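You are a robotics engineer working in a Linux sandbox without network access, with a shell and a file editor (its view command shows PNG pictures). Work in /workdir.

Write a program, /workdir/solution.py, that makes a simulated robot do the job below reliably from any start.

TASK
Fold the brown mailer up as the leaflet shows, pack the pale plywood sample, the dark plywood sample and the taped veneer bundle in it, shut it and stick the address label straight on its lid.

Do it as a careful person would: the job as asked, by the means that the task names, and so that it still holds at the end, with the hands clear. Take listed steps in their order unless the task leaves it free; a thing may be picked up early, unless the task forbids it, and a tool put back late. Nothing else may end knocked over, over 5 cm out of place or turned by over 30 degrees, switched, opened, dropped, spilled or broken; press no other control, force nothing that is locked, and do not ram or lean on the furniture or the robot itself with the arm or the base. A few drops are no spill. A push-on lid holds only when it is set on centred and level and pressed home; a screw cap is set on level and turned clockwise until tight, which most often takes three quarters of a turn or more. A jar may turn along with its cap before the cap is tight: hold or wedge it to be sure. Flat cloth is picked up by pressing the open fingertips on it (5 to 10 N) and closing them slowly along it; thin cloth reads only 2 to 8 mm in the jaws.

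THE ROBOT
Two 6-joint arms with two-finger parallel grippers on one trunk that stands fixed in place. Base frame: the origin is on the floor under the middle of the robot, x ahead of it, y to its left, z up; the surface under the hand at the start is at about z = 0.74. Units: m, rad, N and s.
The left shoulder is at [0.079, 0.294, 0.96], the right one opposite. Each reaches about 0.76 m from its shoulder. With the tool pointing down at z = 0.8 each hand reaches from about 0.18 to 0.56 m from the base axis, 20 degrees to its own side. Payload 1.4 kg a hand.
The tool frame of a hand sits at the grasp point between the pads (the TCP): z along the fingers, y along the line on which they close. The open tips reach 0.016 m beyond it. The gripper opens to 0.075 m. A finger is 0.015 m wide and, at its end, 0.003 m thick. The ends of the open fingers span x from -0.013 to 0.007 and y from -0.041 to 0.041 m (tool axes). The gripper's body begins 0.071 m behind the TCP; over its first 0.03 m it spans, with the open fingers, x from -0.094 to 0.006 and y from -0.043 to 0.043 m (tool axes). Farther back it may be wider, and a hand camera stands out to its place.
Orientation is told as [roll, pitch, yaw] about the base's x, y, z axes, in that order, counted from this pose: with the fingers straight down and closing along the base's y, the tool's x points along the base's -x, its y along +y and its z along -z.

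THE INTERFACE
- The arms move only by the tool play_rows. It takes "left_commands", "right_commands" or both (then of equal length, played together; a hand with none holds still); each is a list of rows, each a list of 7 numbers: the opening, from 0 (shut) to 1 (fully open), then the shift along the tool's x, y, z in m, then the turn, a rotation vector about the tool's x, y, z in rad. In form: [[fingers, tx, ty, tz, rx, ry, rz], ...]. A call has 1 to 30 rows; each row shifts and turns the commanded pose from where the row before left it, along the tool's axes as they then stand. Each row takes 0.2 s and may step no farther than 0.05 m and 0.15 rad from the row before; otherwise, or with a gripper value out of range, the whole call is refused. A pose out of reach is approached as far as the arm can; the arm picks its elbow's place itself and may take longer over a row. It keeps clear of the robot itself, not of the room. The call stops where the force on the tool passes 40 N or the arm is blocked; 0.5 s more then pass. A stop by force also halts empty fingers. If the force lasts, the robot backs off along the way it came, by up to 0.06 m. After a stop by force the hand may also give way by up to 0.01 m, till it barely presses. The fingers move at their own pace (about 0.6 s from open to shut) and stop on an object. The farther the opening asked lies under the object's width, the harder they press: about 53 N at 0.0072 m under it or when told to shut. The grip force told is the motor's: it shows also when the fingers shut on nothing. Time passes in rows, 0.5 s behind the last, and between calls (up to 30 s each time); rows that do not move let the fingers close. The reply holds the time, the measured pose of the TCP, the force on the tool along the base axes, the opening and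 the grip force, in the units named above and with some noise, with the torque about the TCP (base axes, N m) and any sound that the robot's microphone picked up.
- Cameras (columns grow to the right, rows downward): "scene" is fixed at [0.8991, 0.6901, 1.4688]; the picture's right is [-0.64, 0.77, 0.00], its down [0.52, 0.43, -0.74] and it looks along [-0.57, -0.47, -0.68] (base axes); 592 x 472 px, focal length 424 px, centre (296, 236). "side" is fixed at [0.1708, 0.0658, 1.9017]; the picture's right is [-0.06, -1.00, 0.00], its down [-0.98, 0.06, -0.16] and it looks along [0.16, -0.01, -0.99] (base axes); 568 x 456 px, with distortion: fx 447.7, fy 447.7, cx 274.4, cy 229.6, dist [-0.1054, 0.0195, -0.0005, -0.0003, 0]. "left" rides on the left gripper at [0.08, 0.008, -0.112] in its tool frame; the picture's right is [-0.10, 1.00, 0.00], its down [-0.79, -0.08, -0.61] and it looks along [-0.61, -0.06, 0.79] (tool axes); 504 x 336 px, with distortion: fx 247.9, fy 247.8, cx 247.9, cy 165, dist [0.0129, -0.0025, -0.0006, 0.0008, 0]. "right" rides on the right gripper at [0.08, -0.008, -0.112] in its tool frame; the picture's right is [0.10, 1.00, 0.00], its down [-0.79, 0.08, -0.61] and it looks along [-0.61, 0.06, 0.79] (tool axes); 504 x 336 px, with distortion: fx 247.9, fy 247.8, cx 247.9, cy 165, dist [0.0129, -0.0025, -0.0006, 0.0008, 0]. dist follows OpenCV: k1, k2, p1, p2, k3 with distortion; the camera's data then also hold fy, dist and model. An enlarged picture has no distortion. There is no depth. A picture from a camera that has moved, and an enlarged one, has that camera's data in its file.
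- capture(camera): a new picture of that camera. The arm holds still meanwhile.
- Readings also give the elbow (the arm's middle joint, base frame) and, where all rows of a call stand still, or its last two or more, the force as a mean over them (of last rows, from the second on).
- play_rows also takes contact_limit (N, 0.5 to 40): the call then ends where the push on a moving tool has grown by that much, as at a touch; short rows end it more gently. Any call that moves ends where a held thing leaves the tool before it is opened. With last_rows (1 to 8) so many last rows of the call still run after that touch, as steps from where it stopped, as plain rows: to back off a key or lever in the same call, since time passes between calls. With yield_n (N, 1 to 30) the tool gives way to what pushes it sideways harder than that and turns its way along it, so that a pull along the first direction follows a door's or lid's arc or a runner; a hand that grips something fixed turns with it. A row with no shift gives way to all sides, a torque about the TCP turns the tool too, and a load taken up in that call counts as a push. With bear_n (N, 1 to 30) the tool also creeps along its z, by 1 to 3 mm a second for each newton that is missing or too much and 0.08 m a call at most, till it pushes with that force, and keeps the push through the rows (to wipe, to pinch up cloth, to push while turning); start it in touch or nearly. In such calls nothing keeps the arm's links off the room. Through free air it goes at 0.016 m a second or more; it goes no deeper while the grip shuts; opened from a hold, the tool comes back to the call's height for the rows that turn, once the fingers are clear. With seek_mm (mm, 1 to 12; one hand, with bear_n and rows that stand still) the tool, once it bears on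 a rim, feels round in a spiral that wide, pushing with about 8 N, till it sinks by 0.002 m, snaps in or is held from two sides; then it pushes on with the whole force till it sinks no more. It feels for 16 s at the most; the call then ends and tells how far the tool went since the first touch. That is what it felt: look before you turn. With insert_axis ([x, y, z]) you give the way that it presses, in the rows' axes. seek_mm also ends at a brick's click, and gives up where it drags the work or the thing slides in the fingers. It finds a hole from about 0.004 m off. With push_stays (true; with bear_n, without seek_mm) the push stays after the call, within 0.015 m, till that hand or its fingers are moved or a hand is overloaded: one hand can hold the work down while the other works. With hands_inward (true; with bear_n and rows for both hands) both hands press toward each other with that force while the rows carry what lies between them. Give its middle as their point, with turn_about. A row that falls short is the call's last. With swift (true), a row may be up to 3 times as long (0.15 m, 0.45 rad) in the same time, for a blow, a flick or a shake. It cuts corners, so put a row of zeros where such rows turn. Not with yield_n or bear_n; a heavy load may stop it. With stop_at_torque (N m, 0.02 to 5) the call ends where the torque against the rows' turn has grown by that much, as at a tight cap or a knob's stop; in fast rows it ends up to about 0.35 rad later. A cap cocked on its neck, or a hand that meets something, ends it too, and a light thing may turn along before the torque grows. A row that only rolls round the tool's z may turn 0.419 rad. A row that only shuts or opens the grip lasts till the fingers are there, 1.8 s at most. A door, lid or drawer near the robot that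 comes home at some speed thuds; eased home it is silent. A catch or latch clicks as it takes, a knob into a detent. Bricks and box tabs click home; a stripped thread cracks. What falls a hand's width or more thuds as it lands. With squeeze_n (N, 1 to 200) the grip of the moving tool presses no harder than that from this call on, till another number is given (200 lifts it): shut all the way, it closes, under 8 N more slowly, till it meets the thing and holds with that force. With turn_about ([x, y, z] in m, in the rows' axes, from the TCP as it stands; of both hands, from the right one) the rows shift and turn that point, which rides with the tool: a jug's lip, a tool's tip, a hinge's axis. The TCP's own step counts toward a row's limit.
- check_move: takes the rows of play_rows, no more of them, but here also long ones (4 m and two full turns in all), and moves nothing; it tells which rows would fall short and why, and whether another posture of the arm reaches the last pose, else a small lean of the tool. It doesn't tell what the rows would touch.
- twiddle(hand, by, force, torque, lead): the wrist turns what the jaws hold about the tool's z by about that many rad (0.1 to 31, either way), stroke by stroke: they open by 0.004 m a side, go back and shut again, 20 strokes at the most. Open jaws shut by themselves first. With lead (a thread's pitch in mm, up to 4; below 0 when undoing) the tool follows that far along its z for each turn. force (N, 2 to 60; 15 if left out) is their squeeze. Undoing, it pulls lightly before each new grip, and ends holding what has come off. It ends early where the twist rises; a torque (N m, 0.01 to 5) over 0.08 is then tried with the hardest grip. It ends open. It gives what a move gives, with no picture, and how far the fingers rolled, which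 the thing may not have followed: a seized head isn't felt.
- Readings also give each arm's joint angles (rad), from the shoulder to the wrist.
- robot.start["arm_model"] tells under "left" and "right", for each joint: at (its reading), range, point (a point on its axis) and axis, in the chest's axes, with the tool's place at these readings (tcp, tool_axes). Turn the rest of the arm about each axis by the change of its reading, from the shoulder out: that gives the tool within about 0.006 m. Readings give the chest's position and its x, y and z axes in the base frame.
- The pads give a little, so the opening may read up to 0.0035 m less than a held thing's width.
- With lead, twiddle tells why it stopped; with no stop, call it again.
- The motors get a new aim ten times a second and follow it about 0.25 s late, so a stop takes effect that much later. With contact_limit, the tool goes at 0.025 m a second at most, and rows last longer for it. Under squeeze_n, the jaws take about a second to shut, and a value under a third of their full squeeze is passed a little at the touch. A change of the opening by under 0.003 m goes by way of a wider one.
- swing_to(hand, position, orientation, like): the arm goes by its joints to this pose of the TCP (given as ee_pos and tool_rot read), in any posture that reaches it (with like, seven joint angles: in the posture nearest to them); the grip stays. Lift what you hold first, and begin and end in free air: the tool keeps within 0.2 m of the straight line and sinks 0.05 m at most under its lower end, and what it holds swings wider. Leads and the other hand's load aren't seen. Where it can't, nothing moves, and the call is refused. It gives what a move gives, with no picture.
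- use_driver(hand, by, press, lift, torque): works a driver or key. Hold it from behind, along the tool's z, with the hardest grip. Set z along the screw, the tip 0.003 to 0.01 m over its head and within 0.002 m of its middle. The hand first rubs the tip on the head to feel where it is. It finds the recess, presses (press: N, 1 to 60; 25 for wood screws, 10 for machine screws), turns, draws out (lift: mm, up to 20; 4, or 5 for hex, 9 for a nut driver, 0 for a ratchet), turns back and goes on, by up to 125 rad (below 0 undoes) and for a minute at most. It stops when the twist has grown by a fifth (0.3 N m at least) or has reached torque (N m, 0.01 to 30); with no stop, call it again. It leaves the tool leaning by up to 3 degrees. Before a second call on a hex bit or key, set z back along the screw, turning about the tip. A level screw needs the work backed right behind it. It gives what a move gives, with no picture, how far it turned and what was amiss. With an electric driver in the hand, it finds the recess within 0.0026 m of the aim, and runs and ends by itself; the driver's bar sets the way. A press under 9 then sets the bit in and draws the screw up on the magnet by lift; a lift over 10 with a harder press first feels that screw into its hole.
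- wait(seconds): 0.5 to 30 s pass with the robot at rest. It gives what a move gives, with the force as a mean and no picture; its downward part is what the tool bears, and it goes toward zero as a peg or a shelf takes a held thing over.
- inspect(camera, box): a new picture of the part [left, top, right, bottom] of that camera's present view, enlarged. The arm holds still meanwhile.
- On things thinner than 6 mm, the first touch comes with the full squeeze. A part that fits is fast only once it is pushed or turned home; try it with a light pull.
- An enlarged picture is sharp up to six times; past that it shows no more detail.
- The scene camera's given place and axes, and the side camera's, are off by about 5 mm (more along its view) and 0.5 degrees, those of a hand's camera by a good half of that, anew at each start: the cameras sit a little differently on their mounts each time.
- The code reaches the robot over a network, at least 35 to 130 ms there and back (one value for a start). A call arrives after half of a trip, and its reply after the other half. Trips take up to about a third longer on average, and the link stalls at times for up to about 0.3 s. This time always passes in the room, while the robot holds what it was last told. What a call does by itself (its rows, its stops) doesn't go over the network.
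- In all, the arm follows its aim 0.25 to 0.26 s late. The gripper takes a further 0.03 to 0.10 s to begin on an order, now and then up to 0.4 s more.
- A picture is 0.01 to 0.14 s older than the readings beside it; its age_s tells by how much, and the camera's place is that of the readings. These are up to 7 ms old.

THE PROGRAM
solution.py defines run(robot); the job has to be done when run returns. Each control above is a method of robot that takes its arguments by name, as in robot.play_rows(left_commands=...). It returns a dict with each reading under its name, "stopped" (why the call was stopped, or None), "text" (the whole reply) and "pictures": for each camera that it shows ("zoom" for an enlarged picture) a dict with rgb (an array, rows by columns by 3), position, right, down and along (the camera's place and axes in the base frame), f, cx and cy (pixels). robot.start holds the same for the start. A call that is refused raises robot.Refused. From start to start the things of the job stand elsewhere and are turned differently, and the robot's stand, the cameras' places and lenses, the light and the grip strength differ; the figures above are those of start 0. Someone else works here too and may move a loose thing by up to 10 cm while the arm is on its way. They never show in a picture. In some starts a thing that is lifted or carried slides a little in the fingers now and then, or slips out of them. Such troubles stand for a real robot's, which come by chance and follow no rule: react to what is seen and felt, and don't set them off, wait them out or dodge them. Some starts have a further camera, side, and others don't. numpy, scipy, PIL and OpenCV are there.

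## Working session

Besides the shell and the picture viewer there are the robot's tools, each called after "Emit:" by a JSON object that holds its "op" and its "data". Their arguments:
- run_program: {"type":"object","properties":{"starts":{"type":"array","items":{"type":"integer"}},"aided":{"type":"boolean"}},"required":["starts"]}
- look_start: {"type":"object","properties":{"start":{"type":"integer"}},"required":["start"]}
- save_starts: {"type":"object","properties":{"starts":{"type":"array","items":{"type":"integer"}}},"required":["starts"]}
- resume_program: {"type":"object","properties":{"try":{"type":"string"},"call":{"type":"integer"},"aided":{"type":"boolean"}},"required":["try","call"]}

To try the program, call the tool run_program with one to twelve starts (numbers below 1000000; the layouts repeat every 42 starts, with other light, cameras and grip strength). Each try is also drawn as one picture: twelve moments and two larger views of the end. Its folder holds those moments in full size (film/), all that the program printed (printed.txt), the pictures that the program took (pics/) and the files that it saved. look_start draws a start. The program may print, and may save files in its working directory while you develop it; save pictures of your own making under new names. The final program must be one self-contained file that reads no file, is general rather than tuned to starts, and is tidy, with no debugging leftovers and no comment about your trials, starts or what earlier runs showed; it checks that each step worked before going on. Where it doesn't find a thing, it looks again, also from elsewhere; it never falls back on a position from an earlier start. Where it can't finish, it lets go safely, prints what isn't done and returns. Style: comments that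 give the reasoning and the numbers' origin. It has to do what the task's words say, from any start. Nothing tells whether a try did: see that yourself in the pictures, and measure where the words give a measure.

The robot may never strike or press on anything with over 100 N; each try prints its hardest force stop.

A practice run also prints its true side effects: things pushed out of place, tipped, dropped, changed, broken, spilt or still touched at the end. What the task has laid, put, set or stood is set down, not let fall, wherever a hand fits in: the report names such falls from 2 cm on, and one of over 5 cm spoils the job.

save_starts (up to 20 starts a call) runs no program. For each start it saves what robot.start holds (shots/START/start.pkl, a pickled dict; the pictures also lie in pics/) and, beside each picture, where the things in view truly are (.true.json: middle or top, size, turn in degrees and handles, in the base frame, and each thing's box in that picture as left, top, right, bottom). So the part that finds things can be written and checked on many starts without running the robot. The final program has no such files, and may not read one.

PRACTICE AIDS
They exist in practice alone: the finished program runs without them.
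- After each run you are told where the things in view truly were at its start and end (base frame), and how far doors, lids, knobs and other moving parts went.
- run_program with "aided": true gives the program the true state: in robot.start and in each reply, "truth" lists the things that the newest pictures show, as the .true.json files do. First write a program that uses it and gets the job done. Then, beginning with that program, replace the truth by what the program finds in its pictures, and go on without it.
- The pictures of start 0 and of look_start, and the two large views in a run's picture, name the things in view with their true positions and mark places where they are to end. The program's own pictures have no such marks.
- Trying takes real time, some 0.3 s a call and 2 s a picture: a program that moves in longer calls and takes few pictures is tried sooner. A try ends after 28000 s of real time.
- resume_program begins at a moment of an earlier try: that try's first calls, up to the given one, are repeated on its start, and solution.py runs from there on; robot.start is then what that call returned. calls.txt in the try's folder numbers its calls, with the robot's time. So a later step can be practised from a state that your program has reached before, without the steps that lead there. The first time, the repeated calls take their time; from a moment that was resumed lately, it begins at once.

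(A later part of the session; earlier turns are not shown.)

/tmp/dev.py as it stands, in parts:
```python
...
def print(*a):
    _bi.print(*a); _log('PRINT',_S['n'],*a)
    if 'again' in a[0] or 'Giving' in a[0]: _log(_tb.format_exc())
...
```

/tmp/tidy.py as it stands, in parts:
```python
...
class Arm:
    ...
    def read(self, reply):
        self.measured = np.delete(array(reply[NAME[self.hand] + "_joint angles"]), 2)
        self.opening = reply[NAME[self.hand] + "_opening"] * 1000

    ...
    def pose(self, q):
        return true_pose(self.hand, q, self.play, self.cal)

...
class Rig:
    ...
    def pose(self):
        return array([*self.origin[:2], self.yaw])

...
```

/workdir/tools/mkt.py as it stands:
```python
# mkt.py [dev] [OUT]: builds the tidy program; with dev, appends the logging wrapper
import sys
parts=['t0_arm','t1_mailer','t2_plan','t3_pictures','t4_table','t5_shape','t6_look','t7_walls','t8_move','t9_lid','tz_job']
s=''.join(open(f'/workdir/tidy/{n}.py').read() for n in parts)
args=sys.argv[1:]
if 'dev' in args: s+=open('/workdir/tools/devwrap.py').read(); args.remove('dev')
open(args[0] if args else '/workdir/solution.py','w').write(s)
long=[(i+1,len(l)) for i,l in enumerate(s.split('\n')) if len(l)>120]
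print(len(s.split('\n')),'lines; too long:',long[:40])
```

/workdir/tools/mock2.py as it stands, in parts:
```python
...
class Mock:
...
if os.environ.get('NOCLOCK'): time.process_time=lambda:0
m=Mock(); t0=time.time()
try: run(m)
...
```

```bash
cd /workdir; cat tidy/t7_walls.py
```

```text
# ======================================================================================================================
# Holding the mailer
# ======================================================================================================================

def grab(rig, hand, handle, force=12):
    """Takes a handle, sets its wall upright and leans on it with this force."""
    (above, _), (at, _), *rising = handle.path(rig.angles, 0)[:-2]
    travel(rig, hand, above, 28)
    rig.go({hand: at}, step=14)
    rig.grip(hand, 0, still=3, squeeze_n=50)
    rig.held[hand] = handle, dict(rig.angles)
    top = rising[-1][0].but(force=-force * Z)
    if handle.name == "fw":
        return rig.go({hand: [at.but(jaws=0, force=-6 * Z), top]}, step=8, turn=0.06)
    for goal, angles in rising:
        # The crease and the lid's weight (30 N mm) resist; the arm's own stiffness supplies some 80 N mm. A pull
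        # would drag the mailer, so the hand presses down as far as that helps and keeps its pull within the friction.
        _, y, z = goal.p - [0, 61.5, 1.5]
        needed = moment("bw", angles["bw"], rig.angles["bw"]) + 30 * np.cos(rad(angles["bw"])) - 80
        down = np.clip(needed / max(-y, 1), 4, 11 if y < 2 else 5)
        pull = np.clip((needed + down * y) / z, 0, 0.35 * down + 1.5)
        rig.go({hand: goal.but(force=[0, -pull, -down])}, step=6, turn=0.06)
    if force:
        rig.go({hand: top}, still=1)


def hold(rig, hand, goal, force=19):
    """Holds the mailer down. Card on the table has a friction of about 0.4, so 19 N bear a push of 8 N."""
    if goal.handle:
        return grab(rig, hand, goal.handle)
    travel(rig, hand, backed(rig, hand, goal, 45), goal.jaws)
    rig.go({hand: goal.by(0, 0, 10)})
    rig.go({hand: goal}, step=6)
    rig.go({hand: goal.but(force=-force * Z)})


def let_go(rig, hand, latched=False):
    """Ends a hold. A wall that nothing holds fast is eased back to its rest, since it overshoots if it snaps back."""
    if hand not in rig.held:
        goal = rig.goal(hand).but(force=0 * Z)
        return rig.go({hand: [goal, backed(rig, hand, goal, 45)]})
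    handle, before = rig.held.pop(hand)
    way = handle.eased(before)[:1 if latched else 3]
    rig.go({hand: [handle.goal(angles, force=-3 * Z) for angles in way]}, step=7, turn=0.07)
    rig.go({hand: handle.goal(way[-1], 28)}, rows=4, squeeze_n=200)
    rig.go({hand: handle.goal(way[-1], 28, 55)}, step=20)


# ======================================================================================================================
# Lifting a flat wall by its ear
# ======================================================================================================================

class Pinch:
    """A flat wall offers no edge to get under, but its ear, 58 mm wide, fits between the jaws edge to edge.

    side is 1 for a right ear and -1 for a left one, wall is 1 for the back wall and -1 for the front wall. The hand
    has its camera toward camera * X and leans by lean, which brings the corners of its tips down to the table.
    """

    def __init__(self, side, wall, camera, lean):
        self.side, self.wall, self.camera, self.lean = side, wall, camera, lean
        self.kind = side, wall, camera

    def goal(self, tilt, jaws, y, force=0, bend=0):
        """The inner finger is at y (the ear begins at 66), the hand is tilted with the wall and bent with the ear."""
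        level = frame(-Z * np.cos(rad(self.lean)) - self.camera * X * np.sin(rad(self.lean)), self.camera * X)
        tilted = rot(self.wall * X, tilt)
        with_ear = rot(tilted @ Y, -self.side * bend)
        p = [self.side * 100, self.wall * y, 1.5] + with_ear @ [self.side * 22, 0, 1.2 + 5 * np.sin(rad(self.lean))]
        inner_tip = TIP - Y * np.sign(self.wall * level[1, 1]) * (jaws / 2 + 1.2)
        return Goal(p, with_ear @ tilted @ level, jaws, -force * Z, inner_tip)

    def clamped(self, tilt, y=64.6, force=0, bend=0):
        """With the ear between the jaws, which then read 55 mm."""
        return self.goal(tilt, 55, y, force, bend).but(jaws=43)

    def above(self, rest, tilt=0):
        return self.goal(tilt, 70, 58).by(0, 0, 45 + rest * 0.6)

    def take(self, rig, hand, rest, top):
        """Picks the ear up from the angle rest and tilts it, and its wall with it, to top."""
        arm, up = rig.arm[hand], rot(self.wall * X, rest) @ Z
        for dip in (-3.6, -2.5, -4.1, -3):  # the outer finger is to reach the table, the inner one lies on the card
            tilt = dip if rest < 5 else rest - 4
            rig.go({hand: self.goal(tilt, 69, 58).by(*12 * up)})
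            rig.go_exactly(hand, self.goal(tilt, 69, 57).by(0, 0, 4), step=5)
            rig.go({hand: self.goal(tilt, 69, 57, 6)}, rows=2)
            # The jaws shut gently till the outer finger has the ear's edge, and lift that; then the inner finger
            # drops off the side wall and meets the other edge.
            rig.go({hand: self.goal(tilt, 60, 58, 8)}, rows=2, squeeze_n=10)
            rig.go({hand: self.goal(tilt, 62, 58, 8).but(jaws=52)})
            tilt += 7
            rig.go({hand: self.goal(tilt, arm.opening, 121 - arm.opening, 8).but(jaws=50)}, turn=0.035)
            rig.go({hand: self.clamped(tilt, force=5)}, rows=3, still=1, squeeze_n=35)
            for angle in np.linspace(tilt, top, int((top - tilt) / 15) + 2)[1:]:
                if arm.opening < 49:
                    break
                tilt = angle
                rig.go({hand: self.clamped(tilt, 64.6 - tilt / 20, 5).by(0, 0, tilt / 40)}, turn=0.05)
            if arm.opening > 49:
                return
            self.drop(rig, hand, tilt, 20)
        rig.shunned[self.kind] = rig.shunned.get(self.kind, 0) + 3
        raise Trouble("the ear slips out of the jaws")

    def drop(self, rig, hand, tilt, far=55):
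        """Lets go. The ear is first bent up a little, so that it doesn't spring back against the finger."""
        if rig.arm[hand].opening > 49:
            rig.go({hand: self.clamped(tilt, bend=13).by(0, 0, 1.5)}, turn=0.07)
        opened = self.goal(tilt, 62, 63, bend=13 * (rig.arm[hand].opening > 49)).by(0, 0, 1.5)
        rig.go({hand: opened}, squeeze_n=200)
        rig.go({hand: opened.by(*-20 * opened.R[:, 2])}, step=8)
        rig.go({hand: opened.by(*-far * opened.R[:, 2])})


def pinch_stages(rig, wall, top):
    """The pinches on the ears of the wall "fw" or "bw", and their stages up to the angle top."""
    pinches = [Pinch(side, 1 if wall == "bw" else -1, camera, lean)
               for side in (1, -1) for camera in (1, -1) for lean in (20, 26, 32, 38)]
    cost = [((pinch.lean - 28) / 12) ** 2 + rig.shunned.get(pinch.kind, 0) for pinch in pinches]
    touch = {side + panel: 45 for side in "rl" for panel in (wall[0] + "e", "ow", "lw")}
    rest = rig.angles[wall]
    first = max(-2.4, rest - 20)
    stages = [Posed([pinch.above(rest, first) for pinch in pinches], rig.angles, touch, cost)]
    for tilt, jaws, y in [(first, 70, 58)] + [(tilt, 55, 63) for tilt in np.linspace(first, top, 5)[1:]]:
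        angles = bent(rig.angles, **{wall: max(rest, tilt + rest - max(first, 0))})
        stages.append(Posed([pinch.goal(tilt, jaws, y) for pinch in pinches], angles, touch))
    return pinches, stages


def crease_front_wall(rig, _):
    """Tilts the front wall by an ear, so that it stays up far enough for a finger to get under it."""
    def near_the_wall(P, jaws):
        return norm((P - [0, -30, 0])[:, :2], axis=1) / 60 + abs(jaws - 56) / 20

    cost = np.inf
    for angle, toll in ((60, 0), (50, 2.5), (40, 5)):
        pinches, stages = pinch_stages(rig, "fw", angle)
        other = plan_team(rig, stages, by_pressing(near_the_wall))
        if other.cost + toll < cost:
            cost, plan, pinch, top = other.cost + toll, other, pinches[stages[0].goals.index(other.goals[0])], angle
        if cost < toll + 4.5:
            break
    yield cost
    hand, rest, eased = plan.hand, rig.angles["fw"], 0.55 * top - 3
    travel(rig, hand, pinch.above(rest), 70)
    hold(rig, -hand, plan.holder)
    pinch.take(rig, hand, rest, top)
    rig.wait(10)  # a crease that is held sets further
    rig.go({hand: pinch.clamped(eased, 63, 2).by(0, 0, 1.5)}, turn=0.07)
    pinch.drop(rig, hand, eased)
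    let_go(rig, -hand)
    rig.angles = bent(rig.angles, fw=0.45 * top)


# ======================================================================================================================
# Folding a panel with the finger tips
# ======================================================================================================================

class Push:
    """A fold by the shut fingers: the stages in, the sweep from the angle first to last, and the stages out.

    spot(angle) is where they touch the panel, and giving(angle) tells how other creases give way meanwhile. The other
    hand holds the handle, or else presses on the base. leave(angles) is the stage at which the hand is clear.
    """

    def __init__(self, rig, name, spot, first, last, enter, leave, handle=None, giving=lambda angle: {}):
        def contact(angle, where, gap=0):
            return Contact(name, *where, bent(rig.angles, **{name: angle}, **giving(angle)), gap)

        self.name, self.hinge = name, Hinge(rig.angles, name, *spot(first))
        self.holds = by_handle(*handle) if handle else by_pressing(self.abreast)
        self.angles = np.linspace(first, last, int((last - first) / 24) + 2)
        hinges = [Hinge(bent(rig.angles, **giving(angle)), name, *spot(angle)) for angle in self.angles]
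        self.radii = [hinge.radius for hinge in hinges]
        self.shifts = array([hinge.centre - self.hinge.centre for hinge in hinges])
        self.rest = max(sprung(last), rig.angles[name])
        back = zip(np.linspace(last, self.rest, 4)[1:], (1, 2, 10))
        self.swept = slice(len(enter), len(enter) + len(self.angles))
        self.stages = [*enter, *(contact(angle, spot(angle)) for angle in self.angles),
                       *(contact(angle, spot(last), gap) for angle, gap in back),
                       leave(bent(rig.angles, **{name: self.rest}))]

    def abreast(self, P, jaws):
        """The pressing finger tips should be wide apart and in line with the push, or the mailer turns about them."""
        offset = P - self.hinge.centre
        lever = np.abs(offset @ np.cross(self.hinge.flat, self.hinge.normal)) / jaws
        return np.where(lever < 1.65, 7 * lever ** 2, np.inf) + norm(offset[:, :2], axis=1) / 80 + abs(jaws - 60) / 20

    def sweep(self, rig, hand, Rs, stride, most):
        """Carries the fingers round the crease with the tool axes Rs, by stride degrees from where they have got to.

        The arm is soft, so it leans on with most of the crease's force, and adds up to `most` N as its lag demands.
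        """
        def at(angle, values):
            return np.interp(angle, self.angles, values)

        def shift(angle):
            return array([at(angle, column) for column in self.shifts.T])

        hinge, last = self.hinge, self.angles[-1]
        standoffs = [stage.standoff(R[None])[0] for stage, R in zip(self.stages[self.swept], Rs)]
        angle = aimed = self.angles[0]
        asked = extra = 0
        for _ in range(24):
            angle, radius = hinge.polar(rig.at(hand) - shift(aimed), at(angle + stride / 2, standoffs))
            if angle > last - (12 if radius < self.radii[-1] - 12 else 2):  # a finger that has slid in tells too little
                break
            if asked:
                lag = aimed - angle
                if extra >= most and lag > 0.8 * asked:  # the panel is at a stop
                    break
                extra = np.clip(extra + 0.02 * most * (lag - 1) * radius / 50, -0.3 * most, most)
            aimed = min(angle + stride, last + 2)
            asked, middle, wanted = aimed - angle, (angle + 2 * aimed) / 3, at(aimed, self.radii)
            # The force leans toward the crease, within the tips' friction, so that they don't slide off the edge.
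            inward = np.tan(rad(12 * np.clip((radius - wanted) / 5 + 1, 0, 1.6)))
            force = 0.75 * moment(self.name, aimed, rig.angles[self.name]) / wanted + extra
            p = hinge.at(aimed, radius + np.clip(wanted - radius, -5, 3), at(aimed, standoffs)) + shift(aimed)
            index = at(aimed, range(len(Rs)))
            i = min(int(index), len(Rs) - 2)
            R = Rs[i] @ expm((index - i) * logm(Rs[i].T @ Rs[i + 1]))
            rig.go({hand: Goal(p, R, 0, force * (hinge.outward(middle + 90) - inward * hinge.outward(middle)))}, step=8)


def fold_by_pushing(rig, groups, stride, most, dwell, lift=0):
    """Does the best Push of the first group that has a possible one, and holds the panel for dwell seconds to set.

    With lift, the holding hand raises the mailer by that much while the fingers get under the flat panel.
    """
    plan = Plan()
    for pushes in groups:
        for push in pushes:
            plan = plan_team(rig, push.stages, push.holds, plan)
        if plan.hand:
            break
    yield plan.cost
    push = next(push for push in pushes if push.stages is plan.stages)
    hand, holder, stages, goals, name = plan.hand, plan.holder, plan.stages, plan.goals, push.name
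    travel(rig, hand, goals[0], 0)
    hold(rig, -hand, holder)
    if lift:
        upright = holder.handle.goal(bent(rig.angles, fw=84))
        rig.go({-hand: [upright, upright.by(0, 0, lift)]}, step=8, turn=0.07)
    for stage, goal in list(zip(stages, goals))[1:push.swept.start + 1]:
        if lift and stage is stages[push.swept.start]:
            rig.go({-hand: [holder.handle.goal(bent(rig.angles, fw=87)), holder.but(jaws=0, force=-12 * Z)]}, step=6,
                   turn=0.07)
        if isinstance(stage, Contact):
            force = 0.6 * moment(name, stage.angles[name], rig.angles[name]) / norm(goal.p - push.hinge.centre)
            rig.go({hand: goal.but(force=force * stage.normal)}, step=10)
        elif goal.p[2] < 9:  # just above the table
            rig.go_exactly(hand, goal, 1.5, step=15)
        else:
            rig.go({hand: goal}, step=20)
    push.sweep(rig, hand, [goal.R for goal in goals[push.swept]], stride, most)
    rig.wait(dwell)
    force = norm(rig.arm[hand].force)
    rig.go({hand: [goal.but(force=share * force * stage.normal)
                   for goal, stage, share in zip(goals[-4:], stages[-4:], (0.35, 0.12, 0))]}, step=9)
    rig.go({hand: goals[-1]}, step=25)
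    let_go(rig, -hand)
    rig.angles = bent(rig.angles, **{name: push.rest})


def raise_front_wall(rig, _):
    """Gets under the front wall, which ends at y = -126, and folds it well over, so that it springs back upright."""
    def push(x, last):
        if rest < 40:
            below = Stage([x, -119, 6.5 + max(0, rest - 20) * 0.6], bent(rig.angles, fw=max(rest, 14)), {"fw": 12})
            enter, first = [Stage([x, -142, 60], rig.angles), Stage([x, -138, 8], rig.angles), below], max(rest + 8, 32)
        else:
            enter, first = [Stage([x, -135, 80], rig.angles), Contact("fw", x, -108, rig.angles, 14)], rest
        return Push(rig, "fw", lambda angle: (x, np.interp(angle, [32, 70, 100, 140], [-114, -108, -108, -114])), first,
                    last, enter, lambda angles: Stage([x, -105, 100], angles))

    rest = rig.angles["fw"]
    groups = ([push(x, last) for x in (45, -45, 22, -22, 68, -68)] for last in (144, 140, 136))
    yield from fold_by_pushing(rig, groups, stride=11, most=9, dwell=10)
    rig.front_pushes += 1


def fold_back_ear(rig, ear):
    """Folds an ear of the flat back wall; once it stands, it is a handle by which that wall can be raised.

    The front wall is held at 100 degrees, where its ears are out of the working hand's way.
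    """
    def past_the_flap(Rs):
        """The fingers must clear the side flap, which lies next to the ear, and reach well under the ear."""
        B, radii = (SHUT[:, :3] - TIP) @ np.swapaxes(Rs, 1, 2), SHUT[:, 3]
        gap = (Block([side * 170, 0, 12], 0, [66, 63, 12]).away(B + [side * 145, 88, 11]) - radii).min(-1)
        low = (B[..., 2] > 4) & (B[..., 2] < 30)
        reach = 9 * np.where(low, (side * B[..., 0] - radii) / np.maximum(B[..., 2], 4), 9).min(-1)
        return shortfall(gap, 2, 2) + shortfall(reach, 6, 2.5)

    side, rest, held = sign_of(ear), rig.angles[ear], rig.posed(fw=100)
    enter = [Stage([side * 190, 88, 60], held.angles), Stage([side * 176, 88, 13], held.angles),
             Stage([side * 142, 88, 13], bent(held.angles, **{ear: max(rest, 25)}), {ear: 30}, past_the_flap)]
    push = Push(held, ear, lambda angle: (side * np.interp(angle, [30, 70], [143, 145]), 88), max(rest + 8, 30), 145,
                enter, lambda angles: Stage([side * 135, 88, 100], angles), front_up(100))
    return fold_by_pushing(rig, [[push]], stride=18, most=3, dwell=8, lift=34)


def raise_back_wall(rig, ear):
    """Raises the back wall by a folded ear, while the other hand holds the front wall.

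    The wrist can't follow the wall through a right angle, so it takes two or three strokes. Where even that fails, a
    part of the way will do for now: the raised lid takes less room, so the mailer can then be slid farther out.
    """
    cost = np.inf
    for stroke, last, toll in ((60, 90, 0), (52, 90, 0), (44, 90, 0), (48, 82, 8), (60, 70, 16), (60, 58, 20),
                               (46, 46, 24)):
        angles, stages, top = bent(rig.angles, fw=87, tilt=0), [], 0
        if sprung(last) < angles["bw"] + 10:
            break
        while top < last - 7:
            top = min(last, angles["bw"] + stroke)
            first, *others = handle_stages(angles, *back_up(ear, top))
            first.fresh = True
            stages += [first, *others]
            angles = bent(angles, bw=sprung(top))
        plan = plan_team(rig, stages, by_handle(*front_up()))
        if plan.cost < 25:
            cost = plan.cost + toll
            break
    yield cost
    hand, angles = plan.hand, bent(rig.angles, fw=87, tilt=0)
    travel(rig, hand, plan.goals[0], 28)
    hold(rig, -hand, plan.holder)
    for handle in [goal.handle for goal, stage in zip(plan.goals, stages) if stage.fresh]:
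        rig.angles = angles
        grab(rig, hand, handle, 0)
        rig.wait(14)
        let_go(rig, hand)
        angles = bent(angles, bw=sprung(handle.up["bw"]))
    let_go(rig, -hand)
    rig.angles = bent(angles, bw=0.8 * angles["bw"])  # the lid's weight pulls it back further


def fold_front_ear(rig, ear):
    """The fingers slide down the ear as they fold it, which draws the wall in; level ones would push it back out."""
    def push(y):
        def clear(angles):
            return Stage(hinge.at(angles[ear], hinge.radius + 12, 28) + 45 * Z, angles)

        hinge = Hinge(held.angles, ear, x, -y)
        return Push(held, ear, lambda angle: (x, -np.interp(angle, [70, 136], [y, 75])), rig.angles[ear], 136,
                    [clear(held.angles), Contact(ear, x, -y, held.angles, 16)], clear, front_up())

    x, held = sign_of(ear) * 150, rig.posed(fw=87)
    return fold_by_pushing(rig, [[push(88), push(98)]], stride=20, most=3, dwell=8)


# ======================================================================================================================
# The side walls
# ======================================================================================================================

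# The way of a side flap. Each row has the angles of the outer wall, the wall top and the inner wall, how far from its
# crease the inner finger pushes the inner wall, the hand's tilt and the force. RAISE stands the flap up and ROLL turns
# it in, the wall top first, so that the inner wall clears the ears. REROLL takes up a flap that has sprung half open.
RAISE = ((15, 4, 4, 45, 55, 1.2), (35, 6, 6, 45, 55, 1.5), (60, 7, 6, 45, 55, 1.7), (80, 7, 6, 45, 55, 2),
         (90, 8, 7, 45, 55, 2.5))
ROLL = ((90, 28, 12, 30, 55, 3), (90, 52, 13, 26, 48, 3.5), (90, 74, 13, 23, 40, 4), (90, 90, 15, 21, 32, 5),
        (90, 90, 35, 23, 22, 4.5), (90, 90, 55, 27, 12, 4), (90, 89, 72, 43, 4, 3.5), (90, 78, 93, 45, 0, 3.5),
        (90, 74, 104, 45, 0, 3))
REROLL = ((90, 72, 56, 45, 18, 4), (90, 78, 72, 45, 8, 4)) + ROLL[-2:]


class Flap:
    """The stages of a hand at the side flap "r" or "l", while the other hand holds a handle.

    The jaws stand across the flap: the inner finger pushes the inner wall, and the outer one backs the outer wall.
    """

    WAYS = [(lean, camera, y) for lean in (0, 10, 20, 30, 40) for camera in (-1, 1) for y in (0, -12, -22)]

    def __init__(self, rig, side, handle):
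        self.side, self.mirror = side, array([sign_of(side), 1, 1])
        self.angles, self.stages = bent(rig.angles, **handle[1]), []

    def add(self, x, z, tilt, jaws, angles, force=(0, 0)):
        """A stage with the inner finger at x, z; these, the tilt and the force are given as for the right side."""
        sign, goals = sign_of(self.side), []
        for lean, camera, y in self.WAYS:
            R = rot(Y, sign * tilt) @ rot(X, lean) @ frame(-Z, camera * Y)
            inner_tip = TIP - Y * np.sign(sign * R[0, 1]) * jaws / 2
            goals.append(Goal([sign * x, y, z], R, jaws, [sign * force[0], 0, force[1]], inner_tip))
        touch = {self.side + panel: 70 for panel in LATCHED}
        cost = [((lean / 30) ** 2 + abs(y + 10) / 24) / 10 for lean, _, y in self.WAYS]
        self.stages.append(Posed(goals, angles, touch, cost))

    def push(self, outer, top, inner, radius, tilt, force, gap=0):
        """A stage for a row of RAISE or ROLL."""
        side = self.side
        if self.angles[side + "ow"] < 38:  # a wall top that has been bent before stays ahead of the row
            top = max(top, self.angles[side + "wt"] + 3)
        angles = bent(self.angles, **{side + "ow": outer, side + "wt": top, side + "iw": inner})
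        x, _, z = on_panel(angles, side + "iw", sign_of(side) * (173.1 + radius), 0, -1.5 - gap) * self.mirror
        across = 105 + np.interp(top + inner, [65, 87, 105], [7, 3, 0]) - x  # to the outer wall's face
        if top + inner < 100:  # the outer finger is to meet the outer wall 46 mm up
            tilt = max(tilt, min(55, deg(np.arctan2(z - 46, across))))
        jaws = np.clip(across / np.cos(rad(tilt)), 0, 75) if outer > 85 else 0
        self.add(x, z, tilt, jaws, angles, force * (fold(angles)[side + "iw"][0][:, 2] * self.mirror)[::2])


def raise_side(rig, wall):
    """Creases a flat side flap. The mailer is lifted 34 mm by its front wall, so that a finger gets under the flap."""
    flap = Flap(rig, wall[0], front_up())
    x, _, z = on_panel(flap.angles, wall[0] + "iw", sign_of(wall) * 235.8, 0, 0) * flap.mirror
    z = max(12, z - 20)
    for place in ((x + 30, z + 45, 50), (x + 20, z + 2, 55), (x - 14, z, 55)):
        flap.add(*place, 0, flap.angles)
    for row in (*RAISE[:3], (28, 3, 3, 45, 55, 0), (28, 3, 3, 90, 55, 0, 8)):
        flap.push(*row)
    plan = plan_team(rig, flap.stages, by_handle(*front_up()))
    yield plan.cost
    hand, holder, (above, beside, below, touching, *way) = plan.hand, plan.holder.but(jaws=0), plan.goals
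    travel(rig, hand, above, 0)
    hold(rig, -hand, plan.holder)
    rig.go({-hand: [holder, holder.by(0, 0, 34)]}, step=8)
    rig.go({hand: beside}, step=15)
    rig.go({hand: below}, step=6)
    rig.go({-hand: [holder, holder.but(force=-13 * Z)], hand: touching}, step=6)
    rig.go({hand: way[:2]}, step=10)
    rig.go({hand: way[2:]}, step=15)
    let_go(rig, -hand)
    rig.angles = bent(rig.angles, **{wall: 26})


def roll_stages(rig, side, handle):
    """The stages of rolling a side in. The last three are astride the doubled wall, above it and on its top."""
    flap = Flap(rig, side, handle)
    outer, top, inner = (rig.angles[side + panel] for panel in ("ow", "wt", "iw"))
    if top < 25 or outer < 38:
        rows = [(outer, top, inner, radius, 55, 0, 15) for radius in (90, 45)]
        rows += [row for row in RAISE if row[0] > outer] + list(ROLL)
    else:  # the flap is curled already, so the outer finger stands it up, from 50 mm up the outer wall
        for angle, radius, tilt, jaws, back, force in ((outer, 50, 55, 75, 60, 0), (outer, 50, 55, 75, 10, 0),
                                                       ((outer + 90) / 2, 48, 55, 75, 0, 1.5), (90, 46, 55, 75, 0, 3),
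                                                       (90, 42, 40, 68, 0, 3)):
            angles = bent(flap.angles, **{side + "ow": angle})
            outer_tip = on_panel(angles, side + "ow", sign_of(side) * (103.3 + radius), 0, 0) * flap.mirror
            x, _, z = outer_tip + rot(Y, tilt) @ [-jaws, 0, back]
            flap.add(x, z, tilt, jaws, angles, force * array([-np.sin(rad(angle)), np.cos(rad(angle))]))
        rows = [(90, top + 5, inner + 5, 45 if inner > 30 else 35, 27, 3)]
        rows += [row for row in (REROLL if inner > 30 else ROLL) if row[1] + row[2] > min(top + inner + 15, 160)]
    for row in rows:
        flap.push(*row)
    for x, z, jaws in ((94, 20, 14), (88, 85, 24), (97.5, 80, 0)):
        flap.add(x, z, 0, jaws, flap.stages[-1].angles)
    return flap.stages


def roll_side(rig, wall):
    """Stands a side up, rolls its inner wall over the ears and clicks its tabs home.

    The first side is rolled while the other hand holds the back wall upright, so that its ear gets caught in the fold.
    """
    side, other = wall[0], "l" if wall[0] == "r" else "r"
    handles = [(back_up(other + "be", 90), 0), (back_up(other + "be", 87), 12)]
    for handle, toll in [(front_up(), 0)] if rig.angles[other + "ow"] > 80 else handles:
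        plan = plan_team(rig, roll_stages(rig, side, handle), by_handle(*handle))
        if plan.hand:
            break
    yield plan.cost + toll
    hand, (above, beside, *way, astride, clear, on_top), clicks = plan.hand, plan.goals, rig.clicks
    travel(rig, hand, above, above.jaws)
    hold(rig, -hand, plan.holder)
    try:
        rig.go({hand: beside}, step=15, squeeze_n=12)
        curl(rig, hand, way)
        latch(rig, hand, astride, clear, on_top, lambda: rig.clicks > clicks)
        let_go(rig, -hand, latched=rig.clicks > clicks)
        rig.angles = bent(rig.angles, **{side + "ow": 52, side + "wt": 60, side + "iw": 50})  # where it springs to
    finally:
        if rig.clicks > clicks:
            rig.latched.add(side)
            rig.angles = bent(rig.angles, bw=84, fw=87, tilt=0, **{side + panel: a for panel, a in LATCHED.items()})


def curl(rig, hand, way):
    """Follows the goals of a roll, adding up to 6 N where the hand lags. row counts as in ROLL."""
    extra = 0 * Z
    for row, goal in enumerate(way, len(ROLL) - len(way)):
        free = [row < 5, 1, 1]  # later the jaws straddle the wall, which sets their place across it
        for _ in range(3 if row > 1 else 1):
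            rig.go({hand: goal.but(force=goal.force + extra)}, step=8, turn=0.07)
            missing = rig.missing_force(hand) * free
            extra = at_most(extra * free + 0.6 * missing, 6)
            if norm(missing) < 1.5:
                break
        if rig.at(hand, goal.point)[2] > goal.p[2] + 15:
            raise Trouble("the fingers are caught on the side wall")


def latch(rig, hand, astride, clear, on_top, has_clicked):
    """Squeezes the doubled wall and works it down till its tabs click into the base."""
    arm = rig.arm[hand]
    for _ in range(4):
        rig.go({hand: astride.but(jaws=0)}, rows=3, still=6, squeeze_n=60)
        if arm.opening < 13:
            break
        rig.go({hand: astride.but(jaws=arm.opening + 4)}, still=1)
    doubled = 6 < arm.opening < 13  # two walls and an ear are 9 mm
    # A raised corner of an ear may hold the wall top up. The jaws then slide to and fro along the wall, pressing down,
    # loosely enough for the inner wall to sink between them.
    for force, squeeze in ((12, 10), (21, 12), (27, 16), (27, 10)) if doubled else ():
        rig.go({hand: astride.but(jaws=0)}, still=3, squeeze_n=squeeze)
        rig.go({hand: [astride.by(0, y, z, jaws=0, force=-force * Z) for y, z in ((8, -2), (-8, -4), (0, -6))]}, step=4)
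        if has_clicked():
            break
    rig.go({hand: astride.but(p=rig.at(hand, astride.point))})
    rig.grip(hand, 24, squeeze_n=200)
    rig.go({hand: clear}, step=20)
    if doubled and not has_clicked():  # the wall top is 66 mm up
        rig.go_exactly(hand, on_top)
        rig.go({hand: on_top.by(0, 0, -13)}, step=5)
        rig.go({hand: on_top.by(0, 0, -14, force=-22 * Z)})
        rig.wait(3)
        rig.go({hand: [on_top.by(0, 0, -13), on_top.by(0, 0, 15)]})
```

```bash
cd /workdir; export OMP_NUM_THREADS=1; python3 tools/mkt.py /tmp/tidy.py; cat > /tmp/dbg25.py <<'E'
src=open('/workdir/tools/mock2.py').read()
src=src.replace("m=Mock(); t0","""_sl=slide
def slide(rig,way):
    means = [carry] * int(rig.angles["fw"] > 55) + [haul] * int(rig.angles["bw"] < 20)
    try: return _sl(rig,way)
    except Trouble:
        print('way',way.round().tolist()); print(rig.angles)
        for end in range(2,len(way)+1): print(end,[round(next(mv(rig,way[:end])),1) for mv in means])
        r=copy.copy(rig); r.robot=None; pickle.dump(({k:v for k,v in rig.__dict__.items() if k not in('robot',)},way),open('/tmp/st25.pkl','wb'))
        raise
_rs=restage
def restage(rig,step,parts,cost):
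    print('restage',step.name,cost,rig.pose().round()); return _rs(rig,step,parts,cost)
m=Mock(); t0""")
exec(src)
E
time V=1 python3 /tmp/dbg25.py 25 2>&1 | tail -40
```

```text
3503 lines; too long: []
restage crease the front wall inf [266. 229. -39.]
crease the front wall ['fw'] [ 306.  269. -129.] 145
raise the front wall ['fw'] [ 306.  269. -129.] 192
fold the back ears ['rbe', 'lbe'] [ 306.  269. -129.] 240
restage fold the back ears inf [ 306.  269. -129.]
fold the back ears ['lbe'] [306.  89. -81.] 428
restage raise the back wall inf [306.  89. -81.]
way [[293.0, 109.0, -83.0], [286.0, 129.0, -87.0], [286.0, 149.0, -93.0], [286.0, 162.0, -99.0], [286.0, 169.0, -105.0], [286.0, 176.0, -111.0], [293.0, 189.0, -117.0], [306.0, 209.0, -123.0], [319.0, 229.0, -129.0], [333.0, 242.0, -133.0], [346.0, 249.0, -135.0]]
{'tilt': 0, 'fw': 86.39999999999999, 'bw': 0, 'l': 0, 'tf': 0, 'rfe': 0, 'rbe': 87.0, 'row': 0, 'rwt': 0, 'riw': 0, 'rlw': 0, 'lfe': 0, 'lbe': 87.0, 'low': 0, 'lwt': 0, 'liw': 0, 'llw': 0}
2 [inf, inf]
3 [inf, inf]
4 [inf, inf]
5 [inf, inf]
6 [inf, inf]
7 [inf, inf]
8 [inf, inf]
9 [inf, inf]
10 [inf, inf]
11 [inf, inf]
Trying again: no hand can slide the mailer.
FAIL ['raise the back wall']
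start 25 time 451 cpu 65 calls 315
real	1m5.911s
user	1m3.397s
sys	0m1.288s
```

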